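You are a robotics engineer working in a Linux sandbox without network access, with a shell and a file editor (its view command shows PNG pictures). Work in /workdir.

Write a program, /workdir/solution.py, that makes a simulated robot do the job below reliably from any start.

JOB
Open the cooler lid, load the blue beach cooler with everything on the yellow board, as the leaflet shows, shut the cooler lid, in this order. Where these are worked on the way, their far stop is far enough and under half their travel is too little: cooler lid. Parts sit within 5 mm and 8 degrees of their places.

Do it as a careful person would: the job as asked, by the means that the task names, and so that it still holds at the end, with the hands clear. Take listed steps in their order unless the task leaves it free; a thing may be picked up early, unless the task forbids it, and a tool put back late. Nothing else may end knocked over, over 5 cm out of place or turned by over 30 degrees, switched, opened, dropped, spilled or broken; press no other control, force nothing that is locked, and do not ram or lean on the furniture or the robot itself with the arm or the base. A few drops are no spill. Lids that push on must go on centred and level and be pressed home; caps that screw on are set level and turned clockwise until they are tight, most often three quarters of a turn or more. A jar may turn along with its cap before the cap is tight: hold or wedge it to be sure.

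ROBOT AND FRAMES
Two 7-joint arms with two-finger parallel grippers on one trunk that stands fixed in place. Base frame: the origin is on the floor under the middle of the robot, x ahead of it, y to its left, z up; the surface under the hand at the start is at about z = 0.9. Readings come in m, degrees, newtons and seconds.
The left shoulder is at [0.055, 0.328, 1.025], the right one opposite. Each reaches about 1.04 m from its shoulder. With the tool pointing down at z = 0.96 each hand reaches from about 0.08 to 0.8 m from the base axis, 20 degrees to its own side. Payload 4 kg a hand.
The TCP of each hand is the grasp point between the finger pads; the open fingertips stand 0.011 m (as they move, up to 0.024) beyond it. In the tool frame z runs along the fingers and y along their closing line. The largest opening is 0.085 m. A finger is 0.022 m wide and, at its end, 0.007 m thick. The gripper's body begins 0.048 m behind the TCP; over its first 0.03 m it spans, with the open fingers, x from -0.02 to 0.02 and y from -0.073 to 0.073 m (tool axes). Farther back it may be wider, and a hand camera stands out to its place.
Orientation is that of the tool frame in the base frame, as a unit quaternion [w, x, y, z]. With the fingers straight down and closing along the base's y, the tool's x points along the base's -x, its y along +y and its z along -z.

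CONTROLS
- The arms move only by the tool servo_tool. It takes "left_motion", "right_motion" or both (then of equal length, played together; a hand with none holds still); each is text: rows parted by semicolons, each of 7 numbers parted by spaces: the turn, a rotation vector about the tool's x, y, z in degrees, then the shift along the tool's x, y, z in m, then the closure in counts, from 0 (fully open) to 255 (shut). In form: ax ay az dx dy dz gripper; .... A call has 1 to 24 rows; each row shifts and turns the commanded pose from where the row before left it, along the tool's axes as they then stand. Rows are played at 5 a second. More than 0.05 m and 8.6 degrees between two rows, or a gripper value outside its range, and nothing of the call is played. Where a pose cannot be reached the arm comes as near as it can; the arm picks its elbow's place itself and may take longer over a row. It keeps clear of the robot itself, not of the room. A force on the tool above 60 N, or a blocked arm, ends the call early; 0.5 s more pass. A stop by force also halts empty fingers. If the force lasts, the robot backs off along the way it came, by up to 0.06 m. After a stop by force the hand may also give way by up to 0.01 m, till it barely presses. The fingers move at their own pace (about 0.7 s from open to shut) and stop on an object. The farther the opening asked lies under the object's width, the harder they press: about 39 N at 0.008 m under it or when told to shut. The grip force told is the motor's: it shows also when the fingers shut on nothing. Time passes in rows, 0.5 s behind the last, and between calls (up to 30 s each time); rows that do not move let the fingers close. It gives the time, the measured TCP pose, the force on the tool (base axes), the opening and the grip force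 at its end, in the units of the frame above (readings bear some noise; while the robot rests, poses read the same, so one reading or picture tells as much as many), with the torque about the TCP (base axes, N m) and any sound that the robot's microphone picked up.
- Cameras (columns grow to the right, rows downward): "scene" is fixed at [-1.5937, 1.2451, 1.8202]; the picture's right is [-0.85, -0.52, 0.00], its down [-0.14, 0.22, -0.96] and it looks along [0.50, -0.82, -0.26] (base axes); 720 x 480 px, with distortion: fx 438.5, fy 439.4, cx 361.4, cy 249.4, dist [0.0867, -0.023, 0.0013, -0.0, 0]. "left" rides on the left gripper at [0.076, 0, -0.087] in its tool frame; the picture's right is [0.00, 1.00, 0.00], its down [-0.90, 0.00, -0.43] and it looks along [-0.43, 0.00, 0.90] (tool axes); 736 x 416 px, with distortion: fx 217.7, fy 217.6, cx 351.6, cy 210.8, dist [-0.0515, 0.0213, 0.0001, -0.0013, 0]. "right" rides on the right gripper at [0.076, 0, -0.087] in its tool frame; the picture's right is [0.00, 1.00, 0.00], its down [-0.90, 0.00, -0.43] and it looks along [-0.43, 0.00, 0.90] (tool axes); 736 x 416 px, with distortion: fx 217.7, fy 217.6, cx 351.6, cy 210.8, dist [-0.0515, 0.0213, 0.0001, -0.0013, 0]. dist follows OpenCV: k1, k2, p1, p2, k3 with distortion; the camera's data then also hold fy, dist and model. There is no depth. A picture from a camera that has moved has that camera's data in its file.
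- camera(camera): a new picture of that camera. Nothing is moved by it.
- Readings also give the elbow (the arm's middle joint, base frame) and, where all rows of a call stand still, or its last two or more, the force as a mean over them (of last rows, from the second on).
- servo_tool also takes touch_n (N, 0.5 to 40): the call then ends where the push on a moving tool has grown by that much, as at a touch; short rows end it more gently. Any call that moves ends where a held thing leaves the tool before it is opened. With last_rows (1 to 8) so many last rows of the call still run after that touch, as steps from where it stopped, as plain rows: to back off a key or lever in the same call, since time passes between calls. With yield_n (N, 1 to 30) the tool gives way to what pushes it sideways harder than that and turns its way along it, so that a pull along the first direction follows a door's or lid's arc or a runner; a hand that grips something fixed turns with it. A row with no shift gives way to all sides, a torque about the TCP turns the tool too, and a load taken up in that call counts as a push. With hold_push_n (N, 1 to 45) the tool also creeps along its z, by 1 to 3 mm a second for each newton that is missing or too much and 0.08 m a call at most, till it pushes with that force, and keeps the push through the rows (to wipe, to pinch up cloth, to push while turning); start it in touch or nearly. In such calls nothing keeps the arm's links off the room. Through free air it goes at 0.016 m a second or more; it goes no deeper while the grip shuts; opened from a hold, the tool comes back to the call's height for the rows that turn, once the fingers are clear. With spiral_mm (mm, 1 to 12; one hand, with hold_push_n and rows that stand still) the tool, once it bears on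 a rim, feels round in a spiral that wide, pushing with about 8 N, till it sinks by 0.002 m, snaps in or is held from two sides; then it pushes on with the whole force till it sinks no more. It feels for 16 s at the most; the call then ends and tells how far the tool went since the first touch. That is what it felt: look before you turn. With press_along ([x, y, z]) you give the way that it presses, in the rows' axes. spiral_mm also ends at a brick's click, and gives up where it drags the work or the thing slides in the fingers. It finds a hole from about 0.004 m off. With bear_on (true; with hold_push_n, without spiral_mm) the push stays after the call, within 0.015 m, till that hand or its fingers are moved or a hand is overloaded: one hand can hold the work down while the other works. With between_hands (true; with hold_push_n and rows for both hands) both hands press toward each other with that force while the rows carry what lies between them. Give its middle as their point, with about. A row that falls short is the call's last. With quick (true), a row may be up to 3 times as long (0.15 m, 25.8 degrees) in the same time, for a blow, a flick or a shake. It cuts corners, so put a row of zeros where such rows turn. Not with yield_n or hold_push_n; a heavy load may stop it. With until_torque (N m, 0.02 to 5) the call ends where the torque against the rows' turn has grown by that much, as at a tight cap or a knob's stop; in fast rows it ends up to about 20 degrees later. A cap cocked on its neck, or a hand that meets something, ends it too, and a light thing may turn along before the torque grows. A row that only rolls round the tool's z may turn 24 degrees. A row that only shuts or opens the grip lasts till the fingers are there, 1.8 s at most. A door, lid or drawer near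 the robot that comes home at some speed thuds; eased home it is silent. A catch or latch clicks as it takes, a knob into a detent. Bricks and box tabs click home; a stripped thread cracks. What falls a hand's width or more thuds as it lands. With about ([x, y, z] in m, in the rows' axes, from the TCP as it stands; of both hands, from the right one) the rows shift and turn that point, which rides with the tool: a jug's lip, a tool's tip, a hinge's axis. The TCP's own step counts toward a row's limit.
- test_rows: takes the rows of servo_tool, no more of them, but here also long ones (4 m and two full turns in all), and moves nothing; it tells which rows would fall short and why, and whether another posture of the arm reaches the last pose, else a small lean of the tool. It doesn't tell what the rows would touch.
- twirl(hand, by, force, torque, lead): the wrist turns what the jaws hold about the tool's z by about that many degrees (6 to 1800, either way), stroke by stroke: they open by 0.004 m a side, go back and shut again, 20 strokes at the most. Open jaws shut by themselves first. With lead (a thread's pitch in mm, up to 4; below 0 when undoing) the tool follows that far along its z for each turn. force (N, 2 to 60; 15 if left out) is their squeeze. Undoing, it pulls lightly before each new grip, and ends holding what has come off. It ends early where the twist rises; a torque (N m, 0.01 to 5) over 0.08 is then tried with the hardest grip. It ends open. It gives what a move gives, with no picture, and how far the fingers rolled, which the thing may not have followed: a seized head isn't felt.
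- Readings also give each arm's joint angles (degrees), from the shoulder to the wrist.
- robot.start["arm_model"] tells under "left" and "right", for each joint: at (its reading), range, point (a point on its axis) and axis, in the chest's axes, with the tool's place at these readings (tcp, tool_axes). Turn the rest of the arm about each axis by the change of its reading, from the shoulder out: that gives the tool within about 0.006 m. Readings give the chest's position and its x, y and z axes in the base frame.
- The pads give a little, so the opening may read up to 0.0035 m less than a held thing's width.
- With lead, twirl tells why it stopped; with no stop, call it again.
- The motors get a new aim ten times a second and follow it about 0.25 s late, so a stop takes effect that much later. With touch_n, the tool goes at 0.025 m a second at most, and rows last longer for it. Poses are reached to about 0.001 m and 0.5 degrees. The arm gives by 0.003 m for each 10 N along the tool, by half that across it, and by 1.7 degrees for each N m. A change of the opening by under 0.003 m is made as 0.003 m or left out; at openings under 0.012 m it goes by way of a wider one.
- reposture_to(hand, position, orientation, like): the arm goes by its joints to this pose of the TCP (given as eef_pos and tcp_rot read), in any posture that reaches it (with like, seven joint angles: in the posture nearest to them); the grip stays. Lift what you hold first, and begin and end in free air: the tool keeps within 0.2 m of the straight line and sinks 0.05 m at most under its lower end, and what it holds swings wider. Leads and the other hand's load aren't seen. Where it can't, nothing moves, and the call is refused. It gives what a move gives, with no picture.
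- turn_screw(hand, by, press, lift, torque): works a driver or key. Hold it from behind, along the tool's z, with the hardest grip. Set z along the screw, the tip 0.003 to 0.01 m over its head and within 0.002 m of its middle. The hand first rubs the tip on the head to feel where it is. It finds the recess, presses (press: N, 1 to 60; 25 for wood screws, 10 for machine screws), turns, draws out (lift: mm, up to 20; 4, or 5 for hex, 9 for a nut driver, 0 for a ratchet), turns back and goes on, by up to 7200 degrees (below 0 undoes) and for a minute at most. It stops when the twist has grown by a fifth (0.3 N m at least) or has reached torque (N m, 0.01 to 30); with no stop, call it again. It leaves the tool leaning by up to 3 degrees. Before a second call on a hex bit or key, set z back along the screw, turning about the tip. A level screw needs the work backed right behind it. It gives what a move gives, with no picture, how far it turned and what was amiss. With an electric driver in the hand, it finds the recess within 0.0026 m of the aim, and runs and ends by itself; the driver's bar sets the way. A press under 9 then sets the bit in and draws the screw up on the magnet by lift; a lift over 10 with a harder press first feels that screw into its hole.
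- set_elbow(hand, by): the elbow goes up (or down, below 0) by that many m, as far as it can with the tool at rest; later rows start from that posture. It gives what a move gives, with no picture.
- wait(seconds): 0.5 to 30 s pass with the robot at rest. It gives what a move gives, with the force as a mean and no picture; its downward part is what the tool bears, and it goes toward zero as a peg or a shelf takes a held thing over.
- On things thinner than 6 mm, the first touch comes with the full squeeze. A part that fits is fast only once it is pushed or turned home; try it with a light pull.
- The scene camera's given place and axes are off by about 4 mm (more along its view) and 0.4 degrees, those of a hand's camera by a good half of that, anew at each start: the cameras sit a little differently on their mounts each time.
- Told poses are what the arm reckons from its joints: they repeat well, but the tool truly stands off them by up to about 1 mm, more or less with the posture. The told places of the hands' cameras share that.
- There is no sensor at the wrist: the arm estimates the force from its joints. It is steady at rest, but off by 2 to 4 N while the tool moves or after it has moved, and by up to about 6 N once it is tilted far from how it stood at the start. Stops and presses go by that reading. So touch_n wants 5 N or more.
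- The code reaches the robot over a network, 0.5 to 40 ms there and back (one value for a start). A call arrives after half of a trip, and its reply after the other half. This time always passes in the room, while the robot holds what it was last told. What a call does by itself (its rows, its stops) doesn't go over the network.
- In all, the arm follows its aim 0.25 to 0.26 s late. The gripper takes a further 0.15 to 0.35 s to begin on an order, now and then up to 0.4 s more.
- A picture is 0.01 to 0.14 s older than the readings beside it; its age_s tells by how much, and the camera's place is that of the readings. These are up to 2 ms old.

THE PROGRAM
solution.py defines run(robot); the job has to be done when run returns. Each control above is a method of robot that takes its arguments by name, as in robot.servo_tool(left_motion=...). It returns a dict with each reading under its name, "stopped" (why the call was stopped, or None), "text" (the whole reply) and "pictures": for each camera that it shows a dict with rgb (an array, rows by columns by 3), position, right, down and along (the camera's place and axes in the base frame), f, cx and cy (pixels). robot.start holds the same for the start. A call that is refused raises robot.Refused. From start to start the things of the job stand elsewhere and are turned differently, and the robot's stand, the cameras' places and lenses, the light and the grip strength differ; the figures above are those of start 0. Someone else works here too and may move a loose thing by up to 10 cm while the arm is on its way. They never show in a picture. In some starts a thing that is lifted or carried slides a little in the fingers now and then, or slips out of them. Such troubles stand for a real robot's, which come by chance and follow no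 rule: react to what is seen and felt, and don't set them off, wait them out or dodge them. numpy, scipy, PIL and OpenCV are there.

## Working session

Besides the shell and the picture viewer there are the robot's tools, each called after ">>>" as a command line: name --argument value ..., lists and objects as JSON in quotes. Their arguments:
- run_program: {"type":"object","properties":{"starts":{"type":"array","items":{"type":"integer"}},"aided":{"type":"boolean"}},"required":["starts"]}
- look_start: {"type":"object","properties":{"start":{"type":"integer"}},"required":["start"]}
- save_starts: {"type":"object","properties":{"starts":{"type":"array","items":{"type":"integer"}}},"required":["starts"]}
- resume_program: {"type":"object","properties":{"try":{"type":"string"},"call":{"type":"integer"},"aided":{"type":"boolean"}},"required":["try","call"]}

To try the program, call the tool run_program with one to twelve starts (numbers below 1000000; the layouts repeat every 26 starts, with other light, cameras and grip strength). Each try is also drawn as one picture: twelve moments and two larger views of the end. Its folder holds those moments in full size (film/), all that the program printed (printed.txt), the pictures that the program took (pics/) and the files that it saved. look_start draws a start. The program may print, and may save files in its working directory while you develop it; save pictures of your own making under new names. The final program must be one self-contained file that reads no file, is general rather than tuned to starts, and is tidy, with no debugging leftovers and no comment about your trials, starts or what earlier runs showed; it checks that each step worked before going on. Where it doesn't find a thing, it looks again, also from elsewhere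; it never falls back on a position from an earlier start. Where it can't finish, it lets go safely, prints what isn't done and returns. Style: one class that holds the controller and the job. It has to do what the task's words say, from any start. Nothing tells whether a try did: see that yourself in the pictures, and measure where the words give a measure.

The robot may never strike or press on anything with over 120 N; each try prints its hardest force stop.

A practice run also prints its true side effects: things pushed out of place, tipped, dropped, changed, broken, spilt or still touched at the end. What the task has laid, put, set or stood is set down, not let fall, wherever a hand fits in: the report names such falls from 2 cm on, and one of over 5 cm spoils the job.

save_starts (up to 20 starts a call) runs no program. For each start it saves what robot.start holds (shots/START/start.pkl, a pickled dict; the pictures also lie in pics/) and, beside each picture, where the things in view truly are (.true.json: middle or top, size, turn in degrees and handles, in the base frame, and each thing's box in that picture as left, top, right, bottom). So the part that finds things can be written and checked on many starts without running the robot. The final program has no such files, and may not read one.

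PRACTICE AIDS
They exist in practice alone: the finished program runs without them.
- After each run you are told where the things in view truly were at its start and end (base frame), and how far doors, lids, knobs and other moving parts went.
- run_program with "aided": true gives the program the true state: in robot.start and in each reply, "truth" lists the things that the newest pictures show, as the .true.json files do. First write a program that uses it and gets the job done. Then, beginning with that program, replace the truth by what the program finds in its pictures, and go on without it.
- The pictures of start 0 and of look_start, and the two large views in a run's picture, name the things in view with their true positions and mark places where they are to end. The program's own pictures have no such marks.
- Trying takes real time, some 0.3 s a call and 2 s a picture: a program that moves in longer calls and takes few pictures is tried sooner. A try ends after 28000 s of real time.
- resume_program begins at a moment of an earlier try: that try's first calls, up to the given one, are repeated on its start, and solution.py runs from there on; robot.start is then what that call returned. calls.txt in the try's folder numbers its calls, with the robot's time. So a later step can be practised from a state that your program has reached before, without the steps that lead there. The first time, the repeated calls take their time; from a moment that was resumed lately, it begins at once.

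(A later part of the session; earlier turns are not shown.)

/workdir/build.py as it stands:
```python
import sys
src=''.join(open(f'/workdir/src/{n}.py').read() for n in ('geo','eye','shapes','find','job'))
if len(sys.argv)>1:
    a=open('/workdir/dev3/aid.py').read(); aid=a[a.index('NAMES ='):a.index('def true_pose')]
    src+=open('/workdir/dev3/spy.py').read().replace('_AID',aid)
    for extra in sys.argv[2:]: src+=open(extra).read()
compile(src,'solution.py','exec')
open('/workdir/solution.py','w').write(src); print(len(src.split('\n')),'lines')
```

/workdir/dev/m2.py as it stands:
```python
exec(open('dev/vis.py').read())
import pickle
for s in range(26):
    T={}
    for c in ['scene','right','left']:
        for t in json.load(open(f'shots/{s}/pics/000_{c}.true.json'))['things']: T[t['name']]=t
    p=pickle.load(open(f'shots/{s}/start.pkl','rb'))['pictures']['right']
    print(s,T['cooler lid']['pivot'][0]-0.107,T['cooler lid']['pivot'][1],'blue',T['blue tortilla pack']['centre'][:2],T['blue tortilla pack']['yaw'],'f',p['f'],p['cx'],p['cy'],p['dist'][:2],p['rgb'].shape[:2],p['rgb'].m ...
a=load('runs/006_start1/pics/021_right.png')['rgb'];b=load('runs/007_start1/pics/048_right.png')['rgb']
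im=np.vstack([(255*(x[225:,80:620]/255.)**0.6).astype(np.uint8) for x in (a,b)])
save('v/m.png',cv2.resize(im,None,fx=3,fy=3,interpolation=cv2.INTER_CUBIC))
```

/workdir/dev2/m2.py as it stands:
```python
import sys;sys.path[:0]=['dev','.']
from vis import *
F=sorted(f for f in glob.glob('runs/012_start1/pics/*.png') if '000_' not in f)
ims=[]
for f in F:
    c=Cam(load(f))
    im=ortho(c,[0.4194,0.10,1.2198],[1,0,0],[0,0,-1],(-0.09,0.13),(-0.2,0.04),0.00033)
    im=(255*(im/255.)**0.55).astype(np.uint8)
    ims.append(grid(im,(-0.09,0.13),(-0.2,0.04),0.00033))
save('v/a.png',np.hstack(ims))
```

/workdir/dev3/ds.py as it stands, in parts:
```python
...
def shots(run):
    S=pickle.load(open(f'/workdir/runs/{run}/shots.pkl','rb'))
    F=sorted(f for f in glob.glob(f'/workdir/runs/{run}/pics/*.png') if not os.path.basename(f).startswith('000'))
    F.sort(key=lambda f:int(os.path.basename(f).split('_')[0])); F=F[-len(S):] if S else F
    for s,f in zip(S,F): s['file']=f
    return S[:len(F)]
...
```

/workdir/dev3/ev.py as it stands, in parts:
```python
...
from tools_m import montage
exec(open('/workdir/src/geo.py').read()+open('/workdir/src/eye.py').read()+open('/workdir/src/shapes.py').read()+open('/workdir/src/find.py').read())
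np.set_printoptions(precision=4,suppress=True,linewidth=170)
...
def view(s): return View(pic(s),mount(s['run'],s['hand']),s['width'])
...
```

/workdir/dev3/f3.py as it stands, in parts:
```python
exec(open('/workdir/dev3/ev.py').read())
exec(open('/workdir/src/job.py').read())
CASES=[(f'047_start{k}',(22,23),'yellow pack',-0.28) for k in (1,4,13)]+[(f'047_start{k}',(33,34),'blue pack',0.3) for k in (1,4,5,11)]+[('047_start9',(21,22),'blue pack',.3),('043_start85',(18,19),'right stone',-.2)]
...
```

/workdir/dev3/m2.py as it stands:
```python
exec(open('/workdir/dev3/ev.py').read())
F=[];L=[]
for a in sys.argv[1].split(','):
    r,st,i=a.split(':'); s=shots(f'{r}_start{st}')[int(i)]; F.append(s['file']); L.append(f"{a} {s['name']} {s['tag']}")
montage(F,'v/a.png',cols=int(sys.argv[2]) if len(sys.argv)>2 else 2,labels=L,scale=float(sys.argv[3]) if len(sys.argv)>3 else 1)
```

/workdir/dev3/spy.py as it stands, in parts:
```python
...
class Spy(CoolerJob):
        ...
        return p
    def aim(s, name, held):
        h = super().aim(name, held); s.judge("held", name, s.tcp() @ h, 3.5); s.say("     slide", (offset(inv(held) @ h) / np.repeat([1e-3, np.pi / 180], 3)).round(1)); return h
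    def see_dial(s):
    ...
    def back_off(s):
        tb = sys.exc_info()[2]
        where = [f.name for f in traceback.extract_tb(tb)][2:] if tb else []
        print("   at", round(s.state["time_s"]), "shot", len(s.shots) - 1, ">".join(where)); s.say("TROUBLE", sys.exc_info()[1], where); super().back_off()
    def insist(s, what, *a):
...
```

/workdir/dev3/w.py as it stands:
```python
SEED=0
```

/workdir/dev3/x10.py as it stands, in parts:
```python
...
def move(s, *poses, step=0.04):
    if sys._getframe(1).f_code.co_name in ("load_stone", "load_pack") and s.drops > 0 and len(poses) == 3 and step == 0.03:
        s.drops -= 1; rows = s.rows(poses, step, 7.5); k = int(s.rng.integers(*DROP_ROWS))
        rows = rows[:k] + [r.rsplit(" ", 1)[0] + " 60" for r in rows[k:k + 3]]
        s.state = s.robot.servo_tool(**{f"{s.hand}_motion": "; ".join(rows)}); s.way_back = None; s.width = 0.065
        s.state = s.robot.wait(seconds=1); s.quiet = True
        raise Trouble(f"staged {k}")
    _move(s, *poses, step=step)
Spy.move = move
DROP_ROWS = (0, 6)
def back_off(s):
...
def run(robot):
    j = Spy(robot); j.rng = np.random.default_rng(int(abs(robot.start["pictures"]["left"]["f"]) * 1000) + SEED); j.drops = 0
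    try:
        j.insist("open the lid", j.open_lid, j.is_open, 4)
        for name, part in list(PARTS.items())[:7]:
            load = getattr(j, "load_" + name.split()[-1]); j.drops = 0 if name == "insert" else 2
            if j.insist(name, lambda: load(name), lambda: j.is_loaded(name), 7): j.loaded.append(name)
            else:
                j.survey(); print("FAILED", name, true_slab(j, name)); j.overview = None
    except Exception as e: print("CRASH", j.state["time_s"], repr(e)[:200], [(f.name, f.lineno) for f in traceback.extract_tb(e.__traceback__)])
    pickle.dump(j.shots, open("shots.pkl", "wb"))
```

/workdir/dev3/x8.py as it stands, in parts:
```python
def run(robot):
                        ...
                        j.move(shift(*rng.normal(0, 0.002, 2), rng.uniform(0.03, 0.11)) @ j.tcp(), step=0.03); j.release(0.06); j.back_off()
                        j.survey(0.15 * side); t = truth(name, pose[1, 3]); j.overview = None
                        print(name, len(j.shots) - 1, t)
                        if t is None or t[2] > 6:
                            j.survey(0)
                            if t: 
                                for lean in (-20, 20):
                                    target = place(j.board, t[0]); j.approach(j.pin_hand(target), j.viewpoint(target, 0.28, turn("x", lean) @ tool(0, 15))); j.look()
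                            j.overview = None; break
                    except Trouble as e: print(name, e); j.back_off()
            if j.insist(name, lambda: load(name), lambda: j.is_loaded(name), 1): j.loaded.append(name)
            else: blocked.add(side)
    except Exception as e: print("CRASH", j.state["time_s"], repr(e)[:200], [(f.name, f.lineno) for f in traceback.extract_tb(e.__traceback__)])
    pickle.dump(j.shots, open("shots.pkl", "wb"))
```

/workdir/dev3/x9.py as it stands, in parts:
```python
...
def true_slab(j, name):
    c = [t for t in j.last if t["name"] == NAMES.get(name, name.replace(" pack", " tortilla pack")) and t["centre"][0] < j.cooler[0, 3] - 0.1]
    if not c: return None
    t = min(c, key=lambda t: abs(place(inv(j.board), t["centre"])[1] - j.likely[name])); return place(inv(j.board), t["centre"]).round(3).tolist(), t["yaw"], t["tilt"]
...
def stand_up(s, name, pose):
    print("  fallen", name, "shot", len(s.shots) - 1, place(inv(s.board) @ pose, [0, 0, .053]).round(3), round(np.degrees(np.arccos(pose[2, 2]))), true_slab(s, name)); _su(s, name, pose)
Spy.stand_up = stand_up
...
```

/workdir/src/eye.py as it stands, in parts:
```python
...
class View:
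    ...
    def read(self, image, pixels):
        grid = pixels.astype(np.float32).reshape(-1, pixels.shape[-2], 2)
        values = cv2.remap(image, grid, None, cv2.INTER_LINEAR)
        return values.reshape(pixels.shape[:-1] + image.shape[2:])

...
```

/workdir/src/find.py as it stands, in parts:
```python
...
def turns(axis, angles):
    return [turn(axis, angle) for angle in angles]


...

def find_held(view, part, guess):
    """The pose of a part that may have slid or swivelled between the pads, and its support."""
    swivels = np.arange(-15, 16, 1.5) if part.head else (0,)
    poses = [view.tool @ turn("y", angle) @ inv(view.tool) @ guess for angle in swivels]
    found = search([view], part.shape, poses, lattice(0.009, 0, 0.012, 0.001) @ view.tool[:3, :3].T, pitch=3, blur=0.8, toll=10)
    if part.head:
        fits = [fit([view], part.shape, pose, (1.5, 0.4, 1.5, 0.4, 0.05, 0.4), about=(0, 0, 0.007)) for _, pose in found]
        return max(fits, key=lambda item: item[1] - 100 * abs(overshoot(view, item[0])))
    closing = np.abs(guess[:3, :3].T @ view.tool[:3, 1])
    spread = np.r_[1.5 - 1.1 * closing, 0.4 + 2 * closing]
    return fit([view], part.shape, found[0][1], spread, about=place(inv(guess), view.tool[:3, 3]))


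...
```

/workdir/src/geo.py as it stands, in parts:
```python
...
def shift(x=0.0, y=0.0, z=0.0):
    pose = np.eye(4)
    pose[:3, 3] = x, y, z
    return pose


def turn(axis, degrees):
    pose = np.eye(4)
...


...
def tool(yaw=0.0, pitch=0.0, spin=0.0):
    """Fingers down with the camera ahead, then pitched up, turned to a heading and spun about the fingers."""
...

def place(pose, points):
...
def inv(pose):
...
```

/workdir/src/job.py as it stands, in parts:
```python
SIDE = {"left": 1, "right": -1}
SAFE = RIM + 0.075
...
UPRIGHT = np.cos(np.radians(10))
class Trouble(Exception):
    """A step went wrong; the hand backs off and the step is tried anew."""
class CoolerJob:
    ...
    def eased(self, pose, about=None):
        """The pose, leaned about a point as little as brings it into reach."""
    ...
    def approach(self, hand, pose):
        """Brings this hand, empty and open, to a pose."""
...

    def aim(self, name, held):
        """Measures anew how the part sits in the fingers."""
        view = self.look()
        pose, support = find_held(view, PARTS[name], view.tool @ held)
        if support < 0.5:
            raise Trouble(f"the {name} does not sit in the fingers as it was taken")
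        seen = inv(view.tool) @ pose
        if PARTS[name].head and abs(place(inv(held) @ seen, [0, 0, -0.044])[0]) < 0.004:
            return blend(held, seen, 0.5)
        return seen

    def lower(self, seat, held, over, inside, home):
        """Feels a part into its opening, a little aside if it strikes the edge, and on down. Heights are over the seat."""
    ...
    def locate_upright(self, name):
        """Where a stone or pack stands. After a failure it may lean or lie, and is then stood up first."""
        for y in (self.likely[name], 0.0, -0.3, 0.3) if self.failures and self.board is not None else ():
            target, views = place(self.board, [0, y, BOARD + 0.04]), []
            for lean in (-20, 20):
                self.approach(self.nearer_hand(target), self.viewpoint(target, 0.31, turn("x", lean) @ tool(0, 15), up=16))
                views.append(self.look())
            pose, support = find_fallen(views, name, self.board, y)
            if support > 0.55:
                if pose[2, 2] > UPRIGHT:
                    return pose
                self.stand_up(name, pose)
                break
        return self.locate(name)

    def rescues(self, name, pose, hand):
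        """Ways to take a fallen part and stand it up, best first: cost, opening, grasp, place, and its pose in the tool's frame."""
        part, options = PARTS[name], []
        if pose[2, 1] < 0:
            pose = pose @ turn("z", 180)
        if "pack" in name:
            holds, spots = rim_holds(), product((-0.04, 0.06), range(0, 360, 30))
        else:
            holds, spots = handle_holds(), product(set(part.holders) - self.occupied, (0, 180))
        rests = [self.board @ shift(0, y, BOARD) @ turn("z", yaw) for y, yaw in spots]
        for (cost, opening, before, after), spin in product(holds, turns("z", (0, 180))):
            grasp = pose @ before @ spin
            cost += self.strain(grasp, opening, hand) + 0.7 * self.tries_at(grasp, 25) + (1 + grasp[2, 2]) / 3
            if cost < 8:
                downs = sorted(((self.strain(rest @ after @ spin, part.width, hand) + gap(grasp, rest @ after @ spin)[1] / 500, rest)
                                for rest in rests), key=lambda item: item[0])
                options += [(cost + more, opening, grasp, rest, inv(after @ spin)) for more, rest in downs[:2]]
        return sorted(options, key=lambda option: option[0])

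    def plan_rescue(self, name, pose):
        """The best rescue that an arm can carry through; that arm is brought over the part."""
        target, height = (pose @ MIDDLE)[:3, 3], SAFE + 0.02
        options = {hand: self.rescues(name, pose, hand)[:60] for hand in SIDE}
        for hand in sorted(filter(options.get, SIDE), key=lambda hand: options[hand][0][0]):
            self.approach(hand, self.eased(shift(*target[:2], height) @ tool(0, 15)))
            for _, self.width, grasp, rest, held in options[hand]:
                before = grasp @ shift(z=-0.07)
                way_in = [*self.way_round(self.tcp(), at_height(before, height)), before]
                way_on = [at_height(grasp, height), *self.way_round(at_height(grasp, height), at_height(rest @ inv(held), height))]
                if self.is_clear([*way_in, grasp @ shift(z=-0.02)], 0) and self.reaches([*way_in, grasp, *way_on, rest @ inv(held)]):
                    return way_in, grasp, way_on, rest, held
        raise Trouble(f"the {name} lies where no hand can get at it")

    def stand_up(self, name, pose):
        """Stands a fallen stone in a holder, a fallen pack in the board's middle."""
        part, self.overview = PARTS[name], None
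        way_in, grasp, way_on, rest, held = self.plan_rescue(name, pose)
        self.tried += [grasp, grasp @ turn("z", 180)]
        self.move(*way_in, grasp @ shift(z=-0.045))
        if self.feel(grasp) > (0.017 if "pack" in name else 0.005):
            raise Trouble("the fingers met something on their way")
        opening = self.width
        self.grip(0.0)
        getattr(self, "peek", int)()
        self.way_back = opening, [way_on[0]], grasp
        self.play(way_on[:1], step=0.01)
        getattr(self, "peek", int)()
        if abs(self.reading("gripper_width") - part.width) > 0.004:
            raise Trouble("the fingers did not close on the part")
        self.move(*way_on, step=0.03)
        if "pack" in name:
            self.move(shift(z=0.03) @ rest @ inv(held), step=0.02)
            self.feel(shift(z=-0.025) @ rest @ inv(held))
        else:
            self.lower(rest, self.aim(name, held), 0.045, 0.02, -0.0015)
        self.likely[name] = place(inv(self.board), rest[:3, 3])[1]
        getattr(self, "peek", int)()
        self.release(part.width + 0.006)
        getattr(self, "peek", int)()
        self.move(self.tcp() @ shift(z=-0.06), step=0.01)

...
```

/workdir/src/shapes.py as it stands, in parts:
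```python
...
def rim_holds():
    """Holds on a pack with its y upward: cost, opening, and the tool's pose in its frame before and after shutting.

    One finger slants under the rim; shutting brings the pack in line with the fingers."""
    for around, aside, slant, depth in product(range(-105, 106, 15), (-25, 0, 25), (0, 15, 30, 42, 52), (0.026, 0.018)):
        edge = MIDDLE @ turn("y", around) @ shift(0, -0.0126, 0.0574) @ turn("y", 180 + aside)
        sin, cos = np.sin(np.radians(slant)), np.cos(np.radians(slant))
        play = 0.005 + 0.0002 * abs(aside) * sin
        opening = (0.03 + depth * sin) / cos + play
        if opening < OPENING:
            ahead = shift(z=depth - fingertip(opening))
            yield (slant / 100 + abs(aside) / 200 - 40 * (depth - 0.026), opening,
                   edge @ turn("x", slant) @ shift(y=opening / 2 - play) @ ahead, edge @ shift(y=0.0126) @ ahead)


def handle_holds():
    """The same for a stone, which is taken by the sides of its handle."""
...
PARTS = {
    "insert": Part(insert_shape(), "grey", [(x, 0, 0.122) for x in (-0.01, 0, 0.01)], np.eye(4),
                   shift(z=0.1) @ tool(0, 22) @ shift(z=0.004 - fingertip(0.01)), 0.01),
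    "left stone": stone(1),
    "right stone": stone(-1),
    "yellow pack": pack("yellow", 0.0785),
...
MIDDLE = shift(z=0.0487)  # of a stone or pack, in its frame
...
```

```bash
cd /workdir; sed -n '/ 17[0-9]\.[0-9] /,/TROUBLE/p' runs/051_start2/log.txt | head -14 | cut -c1-200; echo; grep -B12 "TROUBLE the right hand did not" runs/051_start3/log.txt | cut -c1-330; echo;  sed -n '/^ 205.0/,/^ 237.7/p' runs/051_start6/log.txt | cut -c1-130 | head -14; python3 dev3/m2.py 051:2:15,051:2:16,051:2:21,051:2:23,051:6:22,051:3:46 2 0.8
```

```text
 171.3 move move r [ 0.341 -0.005  0.973] e [-0.6 -0.1 -0.7] F [2.3, -0.9, 1.0] w 0.0465 0.0 J [-14  18 -47 123 -45  30  98] 
 173.7 feel stand_up r [0.342 0.024 0.938] e [ 0.7 -0.1  1.1] F [1.5, -0.9, 0.5] w 0.0465 0.0 J [ -8  26 -48 124 -46  19  98] 
 175.3 grip stand_up r [0.343 0.024 0.939] e [ 0.  -0.2 -0.1] F [1.9, -0.7, 0.2] w 0.0321 32.9 J [ -8  26 -48 124 -46  19  98] 
 175.3   LOOK 15 left stone <lambda><stand_up
 175.3      peek ([0.007, 0.101, 0.918], -85.0, 90)
 180.5 stand_up stand_up r [0.342 0.024 1.16 ] e [ 0.  -0.2  1.1] F [2.7, -0.2, -5.3] w 0.0321 32.9 J [-12   3 -42  97 -36  63  71] 
 180.5   LOOK 16 left stone <lambda><stand_up
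 180.5      peek ([0.006, 0.083, 1.101], -91.0, 40)
 187.5 move move r [0.337 0.142 1.16 ] e [-0.2 -0.   0. ] F [2.3, -0.8, -5.0] w 0.0321 32.5 J [  14   10  -31   97  -43   45 -111] 
 187.5   LOOK 17 left stone aim<aim
 187.5 TROUBLE the left stone does not sit in the fingers as it was taken ['load_stone', 'locate_upright', 'stand_up2', 'stand_up', 'stand_up', 'aim', 'aim']

 278.4   LOOK 35 right stone survey<locate
 280.4 move move r [ 0.359 -0.027  1.129] e [-0.1  0.7 -0.2] F [-1.5, -1.5, 0.6] w 0.0852 0.2 J [ 27   1 -25  95  10  63 -56] 
 280.4   LOOK 36 right stone see_standing<see_standing
 280.4      standing right stone [0.437, 0.008, 0.965] -89.0 0 err [ 0.2 -1.   1.3] 0
 284.9 move move r [0.437 0.018 1.083] e [ 0.4 -0.8  0. ] F [-2.2, -0.6, -0.6] w 0.0852 0.0 J [  61   47   27   36    3  117 -127] 
 284.9   LOOK 37 right stone see_standing<see_standing
 284.9      standing right stone [0.437, 0.008, 0.965] -89.0 0 err [-0.5 -1.8  1.1] 0
 286.2 move move r [0.436 0.017 1.058] e [0.2 0.1 0.5] F [-2.0, -1.1, -1.5] w 0.0552 0.0 J [  61   48   26   40    2  114 -128] 
 288.3 feel take r [0.436 0.017 1.023] e [-0.6  0.7 -0.4] F [-1.3, -1.2, 0.4] w 0.0552 0.0 J [  62   48   26   47    2  107 -130] 
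 289.6 grip take r [0.436 0.018 1.022] e [0.3 0.  0.4] F [-2.1, -1.2, 0.1] w 0.032 40.9 J [  62   48   26   47    2  107 -130] 
 291.1 move move r [0.436 0.018 1.068] e [ 0.1 -1.3 -0.2] F [-1.4, 0.1, -5.3] w 0.032 41.3 J [  61   47   27   39    3  115 -128] 
 292.0 move move r [ 0.678 -0.332  1.203] e [-242.1  348.5 -120.5] F [-2.2, 0.2, -4.3] w 0.032 40.9 J [  60   48   27   36    3  118 -127]  right hand out of reach, approached as far as the arm can: row 1 (row 1: joint 6 at its end (1 is at the shoulder); short by 0.01 m and 0.0 
 292.0 TROUBLE the right hand did not get where it was sent ['load_stone', 'move', 'move']
--
 339.3 unwind park l [0.35 0.35 1.26] e [ 0.5 -0.4  0.3] F [-0.8, 1.3, 1.6] w 0.0852 0.0 J [  3 -11   6  79   1  97   8] 
 344.8 move move r [ 0.358 -0.024  1.128] e [-1.1 -0.4 -1.7] F [0.3, -2.3, 0.0] w 0.0852 0.0 J [ 26   1 -26  96  10  63 -57] 
 344.8   LOOK 41 right stone see_standing<see_standing
 344.8      standing right stone [0.435, 0.008, 0.965] -89.0 0 err [ 0.1 -0.8 -0. ] 0
 348.7 move move r [0.435 0.019 1.082] e [ 1.  -1.2  0.4] F [-1.9, -1.2, -1.8] w 0.0852 0.2 J [  60   47   23   36    5  118 -128] 
 348.7   LOOK 42 right stone see_standing<see_standing
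 348.7      standing right stone [0.435, 0.008, 0.965] -89.0 0 err [-0.4 -1.4  0.1] 1
 350.0 move move r [0.434 0.018 1.057] e [ 0.3  0.6 -0.8] F [-1.4, -1.0, 0.6] w 0.0552 0.0 J [  61   47   23   41    5  113 -130] 
 351.9 feel take r [0.434 0.018 1.022] e [-1.1 -0.3  0.6] F [-2.3, 0.3, 0.4] w 0.0552 0.2 J [  61   47   23   48    4  107 -131] 
 353.8 grip take r [0.433 0.018 1.022] e [0.4 0.  0.3] F [-2.7, 0.0, 0.0] w 0.032 40.9 J [  62   47   23   48    4  107 -131] 
 355.3 move move r [0.434 0.018 1.067] e [ 0.6 -0.4  0.1] F [-1.6, -0.4, -5.9] w 0.032 40.8 J [  60   47   23   39    5  115 -129] 
 356.0 move move r [ 0.678 -0.333  1.205] e [-244.3  352.1 -122.2] F [-2.6, -0.6, -4.5] w 0.032 40.7 J [  61   47   27   36    3  118 -128]  right hand out of reach, approached as far as the arm can: row 1 (row 1: joint 6 at its end (1 is at the shoulder); short by 0.01 m and 0.0 
 356.0 TROUBLE the right hand did not get where it was sent ['load_stone', 'move', 'move']

 205.0 move move r [0.341 0.018 1.16 ] e [-0.1  0.6 -0.4] F [-0.4, -0.1, -2.6] w 0.032 40.6 J [  8   0 -13 106 -53  63 -91] 
 205.0   LOOK 22 left stone aim<aim
 205.0      held left stone [0.34, 0.045, 1.101] 90.0 6 err [ 0.1 -2.9  1.1] -2
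 205.0      slide [ 1.1 -5.   0.8 -4.1 -0.4  0.1]
 206.7 move move r [0.341 0.021 1.07 ] e [-0.3 -0.1  0.8] F [-0.8, -0.4, -2.4] w 0.032 40.4 J [ 10   6 -15 115 -54  51 -82] 
 208.7 feel lower r [0.341 0.021 1.045] e [ 0.1 -0.  11.9] F [-1.0, -0.6, 0.3] w 0.032 40.6 J [ 10   7 -15 117 -56  49 -80] stoppe
 209.8 feel lower r [0.341 0.021 1.045] e [-0.2  0.1 11.6] F [-1.4, -0.5, -2.8] w 0.032 40.5 J [ 11   7 -15 117 -56  49 -80] stopp
 210.5 move move r [0.341 0.021 1.07 ] e [ 0.3 -0.4 -0.4] F [-1.1, 0.9, -2.6] w 0.032 41.1 J [ 11   6 -15 115 -53  51 -84] 
 211.2 move move r [0.341 0.024 1.07 ] e [-0.1  0.5  0.5] F [-0.3, -1.0, -1.4] w 0.032 41.0 J [ 11   6 -15 115 -54  50 -84] 
 213.2 feel lower r [0.341 0.024 1.045] e [-0.  -0.3 11.6] F [0.7, -0.8, -0.8] w 0.032 40.7 J [ 11   7 -16 117 -56  49 -79] stoppe
 214.2 feel lower r [0.341 0.024 1.045] e [-0.2 -0.  11.9] F [-1.2, -1.5, -2.4] w 0.032 40.6 J [ 11   7 -16 116 -55  49 -81] stopp
 215.0 move move r [0.341 0.024 1.07 ] e [ 0.5 -0.5 -0. ] F [-0.8, -0.3, -3.0] w 0.032 40.5 J [ 11   6 -15 115 -54  51 -82] 
 215.7 move move r [0.341 0.019 1.07 ] e [ 0.5  0.4 -0.2] F [-1.0, 0.5, -2.7] w 0.032 40.9 J [ 10   5 -15 115 -54  51 -82] 
 217.6 feel lower r [0.341 0.019 1.045] e [-0.1  0.4 12.1] F [-0.8, -0.7, -1.6] w 0.032 40.5 J [ 10   7 -15 117 -56  49 -80] stopp
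```

View /workdir/v/a.png

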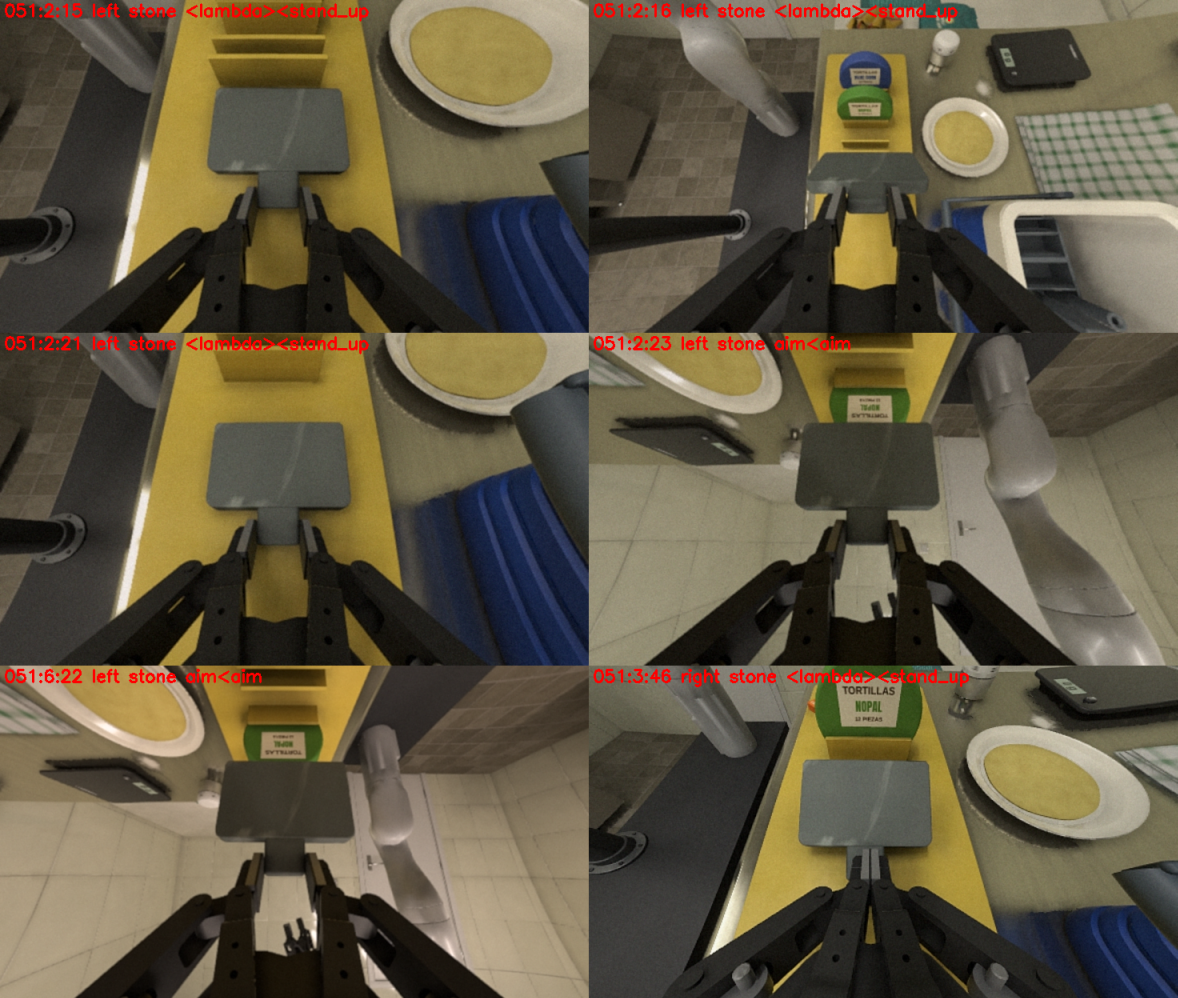

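```bash
cd /workdir; python3 - <<'E'
def edit(p,*pairs):
    t=open(p).read()
    for a,b in pairs:
        assert t.count(a)==1,(a,t.count(a)); t=t.replace(a,b)
    open(p,'w').write(t)
edit('src/find.py',('''def find_held(view, part, guess):
    """The pose of a part that may have slid or swivelled between the pads, and its support."""
    swivels = np.arange(-15, 16, 1.5) if part.head else (0,)
    poses = [view.tool @ turn("y", angle) @ inv(view.tool) @ guess for angle in swivels]
''','''def find_held(view, part, guess, dangling=False):
    """The pose of a part that may have slid or swivelled between the pads, and its support."""
    swivels = np.arange(-15, 16, 1.5) if part.head else range(-70, 71, 2) if dangling else (0,)
    pivot = view.tool @ shift(z=0.016 * dangling)
    poses = [pivot @ turn("y", angle) @ inv(pivot) @ guess for angle in swivels]
'''))
edit('src/shapes.py',('''        play = 0.005 + 0.0002 * abs(aside) * sin
        opening = (0.03 + depth * sin) / cos + play
''','''        play = 0.003 + (0.003 + 0.0002 * abs(aside)) * sin
        opening = (0.0295 + depth * sin) / cos + play
'''))
edit('src/job.py',('''    def aim(self, name, held):''','''    def aim(self, name, held, dangling=False):'''),
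('find_held(view, PARTS[name], view.tool @ held)','find_held(view, PARTS[name], view.tool @ held, dangling)'),
('self.lower(rest, self.aim(name, held), 0.045','self.lower(rest, self.aim(name, held, dangling=True), 0.045'),
('''                if pose[2, 2] > UPRIGHT:
                    return pose
''','''                if pose[2, 2] > UPRIGHT and self.failures % 2:
                    return pose
'''),
('''        if pose[2, 1] < 0:
            pose = pose @ turn("z", 180)
''','''        faces = [twin for twin in (pose, pose @ turn("z", 180)) if twin[2, 1] > -0.25]
'''),
('''product(set(part.holders) - self.occupied, (0, 180))''','''product([y for y in part.holders if y not in self.occupied][:1], (0, 180))'''),
('''        for (cost, opening, before, after), spin in product(holds, turns("z", (0, 180))):
            grasp = pose @ before @ spin
''','''        for (cost, opening, before, after), face, spin in product(holds, faces, turns("z", (0, 180))):
            grasp = face @ before @ spin
'''),
('''        """The best rescue that an arm can carry through; that arm is brought over the part."""
        target, height = (pose @ MIDDLE)[:3, 3], SAFE + 0.02
''','''        """The best rescue that an arm can carry through; that arm is brought near."""
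        height = SAFE + 0.02
'''),
('''            self.approach(hand, self.eased(shift(*target[:2], height) @ tool(0, 15)))
''','''            self.approach(hand, shift(0.37, np.clip(pose[1, 3] * SIDE[hand], 0, 0.35) * SIDE[hand], height + 0.02) @ tool(0, 20))
'''),
('''(0.017 if "pack" in name else 0.005)''','0.017'))
edit('dev3/spy.py',('''    def aim(s, name, held):
        h = super().aim(name, held)''','''    def aim(s, name, held, **k):
        h = super().aim(name, held, **k)'''))
E
cat > dev3/f4.py <<'E'
exec(open('/workdir/dev3/ev.py').read())
# dangling stone: guess from the pose seen before the lift
for run,i0,i in (('051_start2',15,17),('051_start2',21,23),('051_start6',20,22),('051_start3',30,32),('051_start3',51,53),('051_start7',15,17)):
    S=shots(run); s=S[i]; s['run']=run; v=view(s); name=s['name']
    t=min([t for t in s['truth'] if t['name']=='warming stone'],key=lambda t:np.linalg.norm(t['centre']-s['tcp'][:3,3]))
    c=place(inv(s['tcp']),t['centre']); best=None
    for _,_,h,_ in handle_holds():
        for sp in turns('z',(0,180)):
            s0=S[i0]; t0=min([t for t in s0['truth'] if t['name']=='warming stone'],key=lambda t:np.linalg.norm(t['centre']-s0['tcp'][:3,3]))
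            e=np.linalg.norm(place(s0['tcp']@inv(h@sp),[0,0,.0525])-t0['centre'])
            if best is None or e<best[0]: best=(e,inv(h@sp))
    p,sup=find_held(v,PARTS[name],v.tool@best[1],True)
    print(run,i,s['tag'],round(best[0],4),round(sup,2),((place(p,[0,0,.0525])-t['centre'])*1000).round(1),round(np.degrees(np.arccos(p[2,2]))),t['tilt'])
E
python3 dev3/f4.py
```

```text
051_start2 17 aim<aim 0.0009 0.74 [ 0.9 -3.5  1.8] 42 41
051_start2 23 aim<aim 0.0008 0.71 [ 0.9 -2.6  0.8] 3 1
051_start6 22 aim<aim 0.0012 0.73 [-0.4 -0.8  0.9] 7 6
051_start3 32 aim<aim 0.0014 0.65 [-1.  -2.9  0.3] 1 0
051_start3 53 aim<aim 0.0045 0.66 [0.4 0.7 0.7] 2 1
051_start7 17 aim<aim 0.0021 0.7 [-1.3 -3.   0.3] 4 1
```

```bash
cd /workdir; sed -i 's/DROP_ROWS = (0, 6)/DROP_ROWS = (1, 5)/; s/lambda: j.is_loaded(name), 7)/lambda: j.is_loaded(name), 6)/' dev3/x10.py; python3 - <<'E'
s=open('dev3/x10.py').read()
s=s.replace('j.overview = None\n    except','j.overview = None; break\n    except')
s=s.replace('''        s.state = s.robot.wait(seconds=1); s.quiet = True
        raise Trouble(f"staged {k}")''','''        s.state = s.robot.wait(seconds=1); s.quiet = True
        raise Trouble(f"s{k}")''')
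open('dev3/x10.py','w').write(s)
s=open('dev3/x9.py').read()
s=s.replace('''print("  fallen", name, "shot", len(s.shots) - 1, place(inv(s.board) @ pose, [0, 0, .053]).round(3), round(np.degrees(np.arccos(pose[2, 2]))), true_slab(s, name))''','''t = true_slab(s, name); print("  fallen", len(s.shots) - 1, t, t and round(1000 * np.linalg.norm(place(inv(s.board) @ pose, [0, 0, .053]) - t[0])))''')
open('dev3/x9.py','w').write(s)
s=open('dev3/spy.py').read()
s=s.replace('">".join(where))','">".join(w for w in where[-4:] if w != "move"))')
open('dev3/spy.py','w').write(s)
E
python3 build.py spy dev3/x9.py dev3/x10.py dev3/w.py
```

```text
1585 lines
```

>>> run_program --starts '[2,3,6,7]' --aided true

```text
start 2: the program ran to its end; ended at 1085 s after 518 calls; force stops 0; side effects: cl yellow is still touched; cl stone1 was dropped, not set down; cl stone0 was dropped, not set down; picture: runs/052_start2/film.png
truly, at the start (base frame, m): cooler lid middle [0.603, -0.105, 1.078], turned to -0.0 degrees (shut 0.0, open 108.0); cooler insert middle [0.333, -0.017, 0.973], turned -91.0 degrees; warming stone middle [0.335, 0.163, 0.965], turned -91.0 degrees; warming stone middle [0.331, -0.197, 0.965], turned -91.0 degrees; yellow tortilla pack middle [0.33, -0.272, 0.965], turned -91.0 degrees; blue tortilla pack middle [0.337, 0.318, 0.965], turned -91.0 degrees; red tortilla pack middle [0.329, -0.352, 0.965], turned -91.0 degrees; green tortilla pack middle [0.336, 0.238, 0.965], turned -91.0 degrees; dial thermometer middle [0.385, -0.404, 0.928], turned 98.0 degrees; table marker middle [0.317, 0.385, 0.918], turned 13.0 degrees; dial middle [0.54, 0.44, 0.948], turned to 0.0 degrees (shut 0.0, open 355.0); kitchen timer middle [0.54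, 0.44, 0.917], turned -100.0 degrees; cooler handle middle [0.507, -0.105, 1.0], turned to 112.0 degrees (shut 112.0, open 0.0); tortilla middle [0.565, 0.2, 0.906], its own corners [[0.618, 0.155, 0.906], [0.61, 0.253, 0.906], [0.511, 0.245, 0.906], [0.52, 0.146, 0.906]], 100% lying open; white plate middle [0.565, 0.2, 0.91], turned -90.0 degrees; press lever middle [0.659, -0.359, 0.939], turned to 183.0 degrees (shut 0.0, open 183.0)
truly, at the end (base frame, m): cooler lid middle [0.764, -0.1, 1.166], turned to 108.0 degrees (shut 0.0, open 108.0); cooler insert middle [0.611, -0.105, 0.979], turned -88.0 degrees; warming stone middle [0.608, 0.005, 0.991], turned -88.0 degrees; warming stone middle [0.616, -0.214, 0.991], turned 92.0 degrees; yellow tortilla pack middle [0.082, -0.418, 0.792], turned 93.0 degrees; blue tortilla pack middle [0.337, 0.318, 0.965], turned -91.0 degrees; red tortilla pack middle [0.329, -0.35, 0.965], turned -91.0 degrees; green tortilla pack middle [0.336, 0.238, 0.965], turned -91.0 degrees; dial thermometer middle [0.385, -0.406, 0.928], turned 98.0 degrees; table marker middle [0.317, 0.385, 0.918], turned 13.0 degrees; yellow parts board middle [0.333, -0.017, 0.922], turned -91.0 degrees; cooler handle middle [0.515, -0.111, 1.0], turned to 112.0 degrees (shut 112.0, open 0.0); beach cooler middle [0.613, -0.107, 0.982], turned -88.0 degrees; dial middle [0.54, 0.44, 0.948], turned to 0.0 degrees (shut 0.0, open 355.0)
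truly, parts that move: cooler lid turns from 0 (shut) to 108 (open) degrees: -0 at the start, -0 to 108 on the way, 108 at the end; dial turns from 0 (shut) to 355 (open) degrees: 0 at the start, 0 to 0 on the way, 0 at the end; cooler handle turns from 112 (shut) to 0 (open) degrees: 112 at the start, 112 to 112 on the way, 112 at the end; press lever turns from 0 (shut) to 183 (open) degrees: 183 at the start, 183 to 183 on the way, 183 at the end; middle drawer slides from 0 (shut) to 380 (open) mm: 0 at the start, 0 to 0 on the way, 0 at the end; left drawer slides from 0 (shut) to 380 (open) mm: 0 at the start, 0 to 0 on the way, 0 at the end; kitchen scale tare button slides from 0 (shut) to 2 (open) mm: -0 at the start, -0 to -0 on the way, -0 at the end
left stone: s3
left stone: s3
  fallen 19 ([-0.002, 0.17, 0.996], -91.0, 0) 2
right stone: s3
right stone: s3
  fallen 39 ([0.0, -0.209, 0.98], -91.0, 39) 3
387 OFF held right stone [ 1. 15.  1.] -1
414 OFF standing right stone [2. 6. 1.] -15
417 OFF standing right stone [2. 5. 1.] -15
right stone: the right stone does not sit in the fingers as it was taken
   at 428 shot 48 load_stone>aim>aim
  fallen 51 ([0.044, -0.179, 0.95], -67.0, 90) 8
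yellow pack: s2
  fallen 66 ([-0.011, -0.281, 0.976], -91.0, 43) 3
yellow pack: the part slipped out of the fingers
   at 617 shot 67 stand_up>stand_up>play>play
yellow pack: the yellow pack was not found
   at 750 shot 79 load_pack>locate_upright>locate
yellow pack: the yellow pack was not found
   at 858 shot 91 load_pack>locate_upright>locate
yellow pack: the yellow pack was not found
   at 960 shot 103 load_pack>locate_upright>locate
yellow pack: the yellow pack was not found
   at 1073 shot 115 load_pack>locate_upright>locate
FAILED yellow pack ([-0.248, -0.404, 0.791], 93.0, 31)

start 3: the program ran to its end; ended at 1165 s after 670 calls; force stops 0; side effects: cl green on the floor; cl stone1 was dropped, not set down; cl green was dropped, not set down; cl yellow was dropped, not set down; cl stone0 was dropped, not set down; cl blue was dropped, not set down; picture: runs/052_start3/film.png
truly, at the start (base frame, m): cooler lid middle [0.703, -0.255, 1.078], turned to -0.0 degrees (shut 0.0, open 108.0); cooler insert middle [0.437, -0.173, 0.973], turned -90.0 degrees; warming stone middle [0.436, 0.007, 0.965], turned -90.0 degrees; warming stone middle [0.439, -0.353, 0.965], turned -90.0 degrees; yellow tortilla pack middle [0.439, -0.428, 0.965], turned -90.0 degrees; blue tortilla pack middle [0.435, 0.162, 0.965], turned -90.0 degrees; red tortilla pack middle [0.44, -0.508, 0.965], turned -90.0 degrees; green tortilla pack middle [0.436, 0.082, 0.965], turned -90.0 degrees; dial thermometer middle [0.345, -0.439, 0.928], turned -152.0 degrees; table marker middle [0.371, 0.205, 0.918], turned -46.0 degrees; cooler handle middle [0.607, -0.255, 1.0], turned to 112.0 degrees (shut 112.0, open 0.0); yellow parts board middle [0.437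, -0.173, 0.922], turned -90.0 degrees; dial middle [0.64, 0.29, 0.948], turned to 0.0 degrees (shut 0.0, open 355.0); kitchen timer middle [0.64, 0.29, 0.917], turned -100.0 degrees; beach cooler middle [0.705, -0.255, 0.982], turned -90.0 degrees; middle drawer middle [0.469, -0.368, 0.754], slid to 0.0 (shut 0.0, open 0.38)
truly, at the end (base frame, m): cooler lid middle [0.857, -0.255, 1.166], turned to 108.0 degrees (shut 0.0, open 108.0); cooler insert middle [0.705, -0.256, 0.979], turned -90.0 degrees; warming stone middle [0.706, -0.147, 0.991], turned -91.0 degrees; warming stone middle [0.704, -0.365, 0.991], turned -90.0 degrees; yellow tortilla pack middle [0.706, -0.178, 0.991], turned -91.0 degrees; blue tortilla pack middle [0.706, -0.221, 0.991], turned -91.0 degrees; red tortilla pack middle [0.44, -0.507, 0.965], turned -90.0 degrees; dial thermometer middle [0.35, -0.436, 0.928], turned -152.0 degrees; table marker middle [0.371, 0.205, 0.918], turned -46.0 degrees; yellow parts board middle [0.437, -0.173, 0.922], turned -90.0 degrees; cooler handle middle [0.607, -0.256, 1.0], turned to 112.0 degrees (shut 112.0, open 0.0); beach cooler middle [0.705, -0.256, 0.982], turned -90.0 degrees
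truly, parts that move: cooler lid turns from 0 (shut) to 108 (open) degrees: -0 at the start, -0 to 108 on the way, 108 at the end; cooler handle turns from 112 (shut) to 0 (open) degrees: 112 at the start, 112 to 112 on the way, 112 at the end; dial turns from 0 (shut) to 355 (open) degrees: 0 at the start, 0 to 0 on the way, 0 at the end; middle drawer slides from 0 (shut) to 380 (open) mm: 0 at the start, 0 to 0 on the way, 0 at the end; press lever turns from 0 (shut) to 183 (open) degrees: 183 at the start, 183 to 183 on the way, 183 at the end; left drawer slides from 0 (shut) to 380 (open) mm: 0 at the start, 0 to 0 on the way, 0 at the end
left stone: s3
  fallen 14 ([0.004, 0.211, 0.981], -90.0, 38) 2
157 OFF held left stone [-0. -4.  0.] 2
right stone: s3
right stone: s3
  fallen 36 ([-0.007, -0.126, 0.936], 90.0, 110) 1
yellow pack: s3
yellow pack: s2
  fallen 56 ([-0.023, -0.281, 0.976], -90.0, 44) 2
blue pack: s3
blue pack: the fingers met something on their way
   at 574 shot 72 load_pack>pick>take
  fallen 75 ([-0.001, 0.296, 0.964], -88.0, 0) 2
blue pack: the fingers met something on their way
   at 616 shot 75 locate_upright>stand_up2>stand_up>stand_up
blue pack: the fingers met something on their way
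   at 654 shot 80 load_pack>pick>take
  fallen 83 ([-0.001, 0.296, 0.964], -88.0, 0) 2
green pack: s4
green pack: the green pack was not found
   at 847 shot 106 load_pack>locate_upright>locate
green pack: the green pack was not found
   at 920 shot 118 load_pack>locate_upright>locate
green pack: the green pack was not found
   at 997 shot 130 load_pack>locate_upright>locate
green pack: the green pack was not found
   at 1079 shot 142 load_pack>locate_upright>locate
green pack: the green pack was not found
   at 1160 shot 154 load_pack>locate_upright>locate
FAILED green pack ([-0.32, 0.448, 0.012], -173.0, 90)

start 6: the program ran to its end; ended at 1111 s after 554 calls; force stops 0; side effects: cl red was dropped, not set down; cl yellow was dropped, not set down; cl green was dropped, not set down; cl stone1 was dropped, not set down; cl stone0 was dropped, not set down; picture: runs/052_start6/film.png
truly, at the start (base frame, m): cooler lid middle [0.603, -0.205, 1.078], turned to -0.0 degrees (shut 0.0, open 108.0); cooler insert middle [0.324, -0.159, 0.973], turned 92.0 degrees; warming stone middle [0.34, 0.04, 0.965], turned -90.0 degrees; warming stone middle [0.34, -0.32, 0.965], turned -90.0 degrees; yellow tortilla pack middle [0.34, -0.395, 0.965], turned -90.0 degrees; blue tortilla pack middle [0.34, 0.195, 0.965], turned -90.0 degrees; red tortilla pack middle [0.34, -0.475, 0.965], turned -90.0 degrees; green tortilla pack middle [0.34, 0.115, 0.965], turned -90.0 degrees; dial thermometer middle [0.247, -0.479, 0.928], turned -22.0 degrees; table marker middle [0.4, 0.283, 0.918], turned 87.0 degrees; cooler handle middle [0.507, -0.205, 1.0], turned to 112.0 degrees (shut 112.0, open 0.0); dial middle [0.54, 0.34, 0.948], turned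 to 0.0 degrees (shut 0.0, open 355.0); kitchen timer middle [0.54, 0.34, 0.917], turned -100.0 degrees; yellow parts board middle [0.34, -0.14, 0.922], turned -90.0 degrees; beach cooler middle [0.605, -0.205, 0.982], turned -90.0 degrees; press lever middle [0.659, -0.459, 0.939], turned to 183.0 degrees (shut 0.0, open 183.0)
truly, at the end (base frame, m): cooler lid middle [0.758, -0.206, 1.166], turned to 108.0 degrees (shut 0.0, open 108.0); cooler insert middle [0.607, -0.204, 0.979], turned 89.0 degrees; warming stone middle [0.608, -0.094, 0.991], turned 89.0 degrees; warming stone middle [0.606, -0.313, 0.991], turned -91.0 degrees; yellow tortilla pack middle [0.607, -0.125, 0.991], turned -91.0 degrees; blue tortilla pack middle [0.607, -0.169, 0.991], turned -91.0 degrees; red tortilla pack middle [0.605, -0.239, 0.991], turned -91.0 degrees; green tortilla pack middle [0.605, -0.282, 0.991], turned -91.0 degrees; dial thermometer middle [0.249, -0.48, 0.928], turned -22.0 degrees; table marker middle [0.4, 0.283, 0.918], turned 87.0 degrees; cooler handle middle [0.508, -0.203, 1.0], turned to 112.0 degrees (shut 112.0, open 0.0); beach cooler middle [0.606, -0.204, 0.982], turned -91.0 degrees; yellow parts board middle [0.34, -0.14, 0.922], turned -90.0 degrees; press lever middle [0.659, -0.459, 0.939], turned to 183.0 degrees (shut 0.0, open 183.0); tortilla middle [0.565, 0.1, 0.906], its own corners [[0.618, 0.055, 0.906], [0.61, 0.153, 0.906], [0.511, 0.145, 0.906], [0.52, 0.046, 0.906]], 100% lying open; white plate middle [0.565, 0.1, 0.91], turned -90.0 degrees
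truly, parts that move: cooler lid turns from 0 (shut) to 108 (open) degrees: -0 at the start, -0 to 108 on the way, 108 at the end; cooler handle turns from 112 (shut) to 0 (open) degrees: 112 at the start, 112 to 112 on the way, 112 at the end; dial turns from 0 (shut) to 355 (open) degrees: 0 at the start, 0 to 0 on the way, 0 at the end; press lever turns from 0 (shut) to 183 (open) degrees: 183 at the start, 183 to 183 on the way, 183 at the end; middle drawer slides from 0 (shut) to 380 (open) mm: 0 at the start, 0 to 0 on the way, 0 at the end; left drawer slides from 0 (shut) to 380 (open) mm: 0 at the start, 0 to 0 on the way, 0 at the end
left stone: s3
  fallen 14 ([0.0, 0.209, 0.981], -90.0, 38) 4
right stone: s3
right stone: s3
  fallen 36 ([0.0, -0.181, 0.964], -90.0, 0) 2
yellow pack: s3
  fallen 51 ([-0.011, -0.283, 0.976], -90.0, 44) 2
blue pack: s2
  fallen 65 ([-0.01, 0.308, 0.977], -90.0, 42) 1
green pack: s3
green pack: the green pack was not found
   at 690 shot 88 load_pack>locate_upright>locate
green pack: the green pack was not found
   at 784 shot 100 load_pack>locate_upright>locate
green pack: the green pack was not found
   at 878 shot 112 load_pack>locate_upright>locate
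  fallen 115 ([-0.038, 0.192, 0.969], -90.0, 48) 3
red pack: s4
  fallen 129 ([-0.096, -0.242, 0.935], 180.0, 108) 2

start 7: the program ran to its end; ended at 1181 s after 587 calls; force stops 0; side effects: cl green is still touched; cl stone1 was dropped, not set down; cl green was dropped, not set down; cl blue was dropped, not set down; cl yellow was dropped, not set down; cl stone0 was dropped, not set down; picture: runs/052_start7/film.png
truly, at the start (base frame, m): cooler lid middle [0.603, -0.055, 1.078], turned to -0.0 degrees (shut 0.0, open 108.0); cooler insert middle [0.336, -0.012, 0.973], turned -169.0 degrees; warming stone middle [0.332, 0.183, 0.965], turned -90.0 degrees; warming stone middle [0.335, -0.177, 0.965], turned -90.0 degrees; yellow tortilla pack middle [0.335, -0.252, 0.965], turned -90.0 degrees; blue tortilla pack middle [0.331, 0.338, 0.965], turned -90.0 degrees; red tortilla pack middle [0.336, -0.332, 0.965], turned -90.0 degrees; green tortilla pack middle [0.332, 0.258, 0.965], turned -90.0 degrees; dial thermometer middle [0.263, -0.43, 0.928], turned -153.0 degrees; table marker middle [0.234, 0.331, 0.923], turned -58.0 degrees; dial middle [0.54, 0.49, 0.948], turned to 0.0 degrees (shut 0.0, open 355.0); tortilla middle [0.565, 0.25, 0.906], its own corners [[0.618, 0.205, 0.906], [0.61, 0.303, 0.906], [0.511, 0.295, 0.906], [0.52, 0.196, 0.906]], 100% lying open; white plate middle [0.565, 0.25, 0.91], turned -90.0 degrees; kitchen timer middle [0.54, 0.49, 0.917], turned -100.0 degrees; cooler handle middle [0.507, -0.055, 1.0], turned to 112.0 degrees (shut 112.0, open 0.0); press lever middle [0.659, -0.309, 0.939], turned to 183.0 degrees (shut 0.0, open 183.0)
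truly, at the end (base frame, m): cooler lid middle [0.76, -0.056, 1.166], turned to 108.0 degrees (shut 0.0, open 108.0); cooler insert middle [0.609, -0.059, 0.979], turned 90.0 degrees; warming stone middle [0.61, 0.05, 0.991], turned 90.0 degrees; warming stone middle [0.609, -0.169, 0.991], turned -90.0 degrees; yellow tortilla pack middle [0.611, 0.02, 0.991], turned -90.0 degrees; blue tortilla pack middle [0.61, -0.024, 0.991], turned -90.0 degrees; red tortilla pack middle [0.336, -0.332, 0.965], turned -90.0 degrees; green tortilla pack middle [0.006, 0.249, 0.801], turned -92.0 degrees; dial thermometer middle [0.265, -0.429, 0.928], turned -153.0 degrees; table marker middle [0.234, 0.331, 0.922], turned -58.0 degrees; yellow parts board middle [0.334, 0.003, 0.922], turned -90.0 degrees; cooler handle middle [0.51, -0.057, 1.0], turned to 112.0 degrees (shut 112.0, open 0.0); beach cooler middle [0.608, -0.057, 0.982], turned -90.0 degrees; dial middle [0.54, 0.49, 0.948], turned to 0.0 degrees (shut 0.0, open 355.0)
truly, parts that move: cooler lid turns from 0 (shut) to 108 (open) degrees: -0 at the start, -0 to 108 on the way, 108 at the end; dial turns from 0 (shut) to 355 (open) degrees: 0 at the start, 0 to 0 on the way, 0 at the end; cooler handle turns from 112 (shut) to 0 (open) degrees: 112 at the start, 112 to 112 on the way, 112 at the end; press lever turns from 0 (shut) to 183 (open) degrees: 183 at the start, 183 to 183 on the way, 183 at the end; middle drawer slides from 0 (shut) to 380 (open) mm: 0 at the start, 0 to 0 on the way, 0 at the end; left drawer slides from 0 (shut) to 380 (open) mm: 0 at the start, 0 to 0 on the way, 0 at the end
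left stone: s3
  fallen 14 ([0.005, 0.13, 0.937], 90.0, 111) 2
right stone: s3
right stone: s3
  fallen 34 ([0.001, -0.181, 0.965], -90.0, 0) 1
yellow pack: s3
yellow pack: s2
  fallen 54 ([-0.013, -0.254, 0.965], -89.0, 0) 2
blue pack: s3
  fallen 68 ([-0.014, 0.31, 0.967], -90.0, 17) 2
blue pack: the blue pack does not sit in the fingers as it was taken
   at 624 shot 76 load_pack>aim>aim
  fallen 79 ([-0.0, -0.042, 0.965], -89.0, 0) 1
green pack: s4
green pack: the green pack was not found
   at 841 shot 102 load_pack>locate_upright>locate
green pack: the green pack was not found
   at 920 shot 114 load_pack>locate_upright>locate
green pack: the green pack was not found
   at 1002 shot 126 load_pack>locate_upright>locate
green pack: the green pack was not found
   at 1089 shot 138 load_pack>locate_upright>locate
green pack: the green pack was not found
   at 1170 shot 150 load_pack>locate_upright>locate
FAILED green pack ([-0.327, 0.25, 0.801], -92.0, 37)
```

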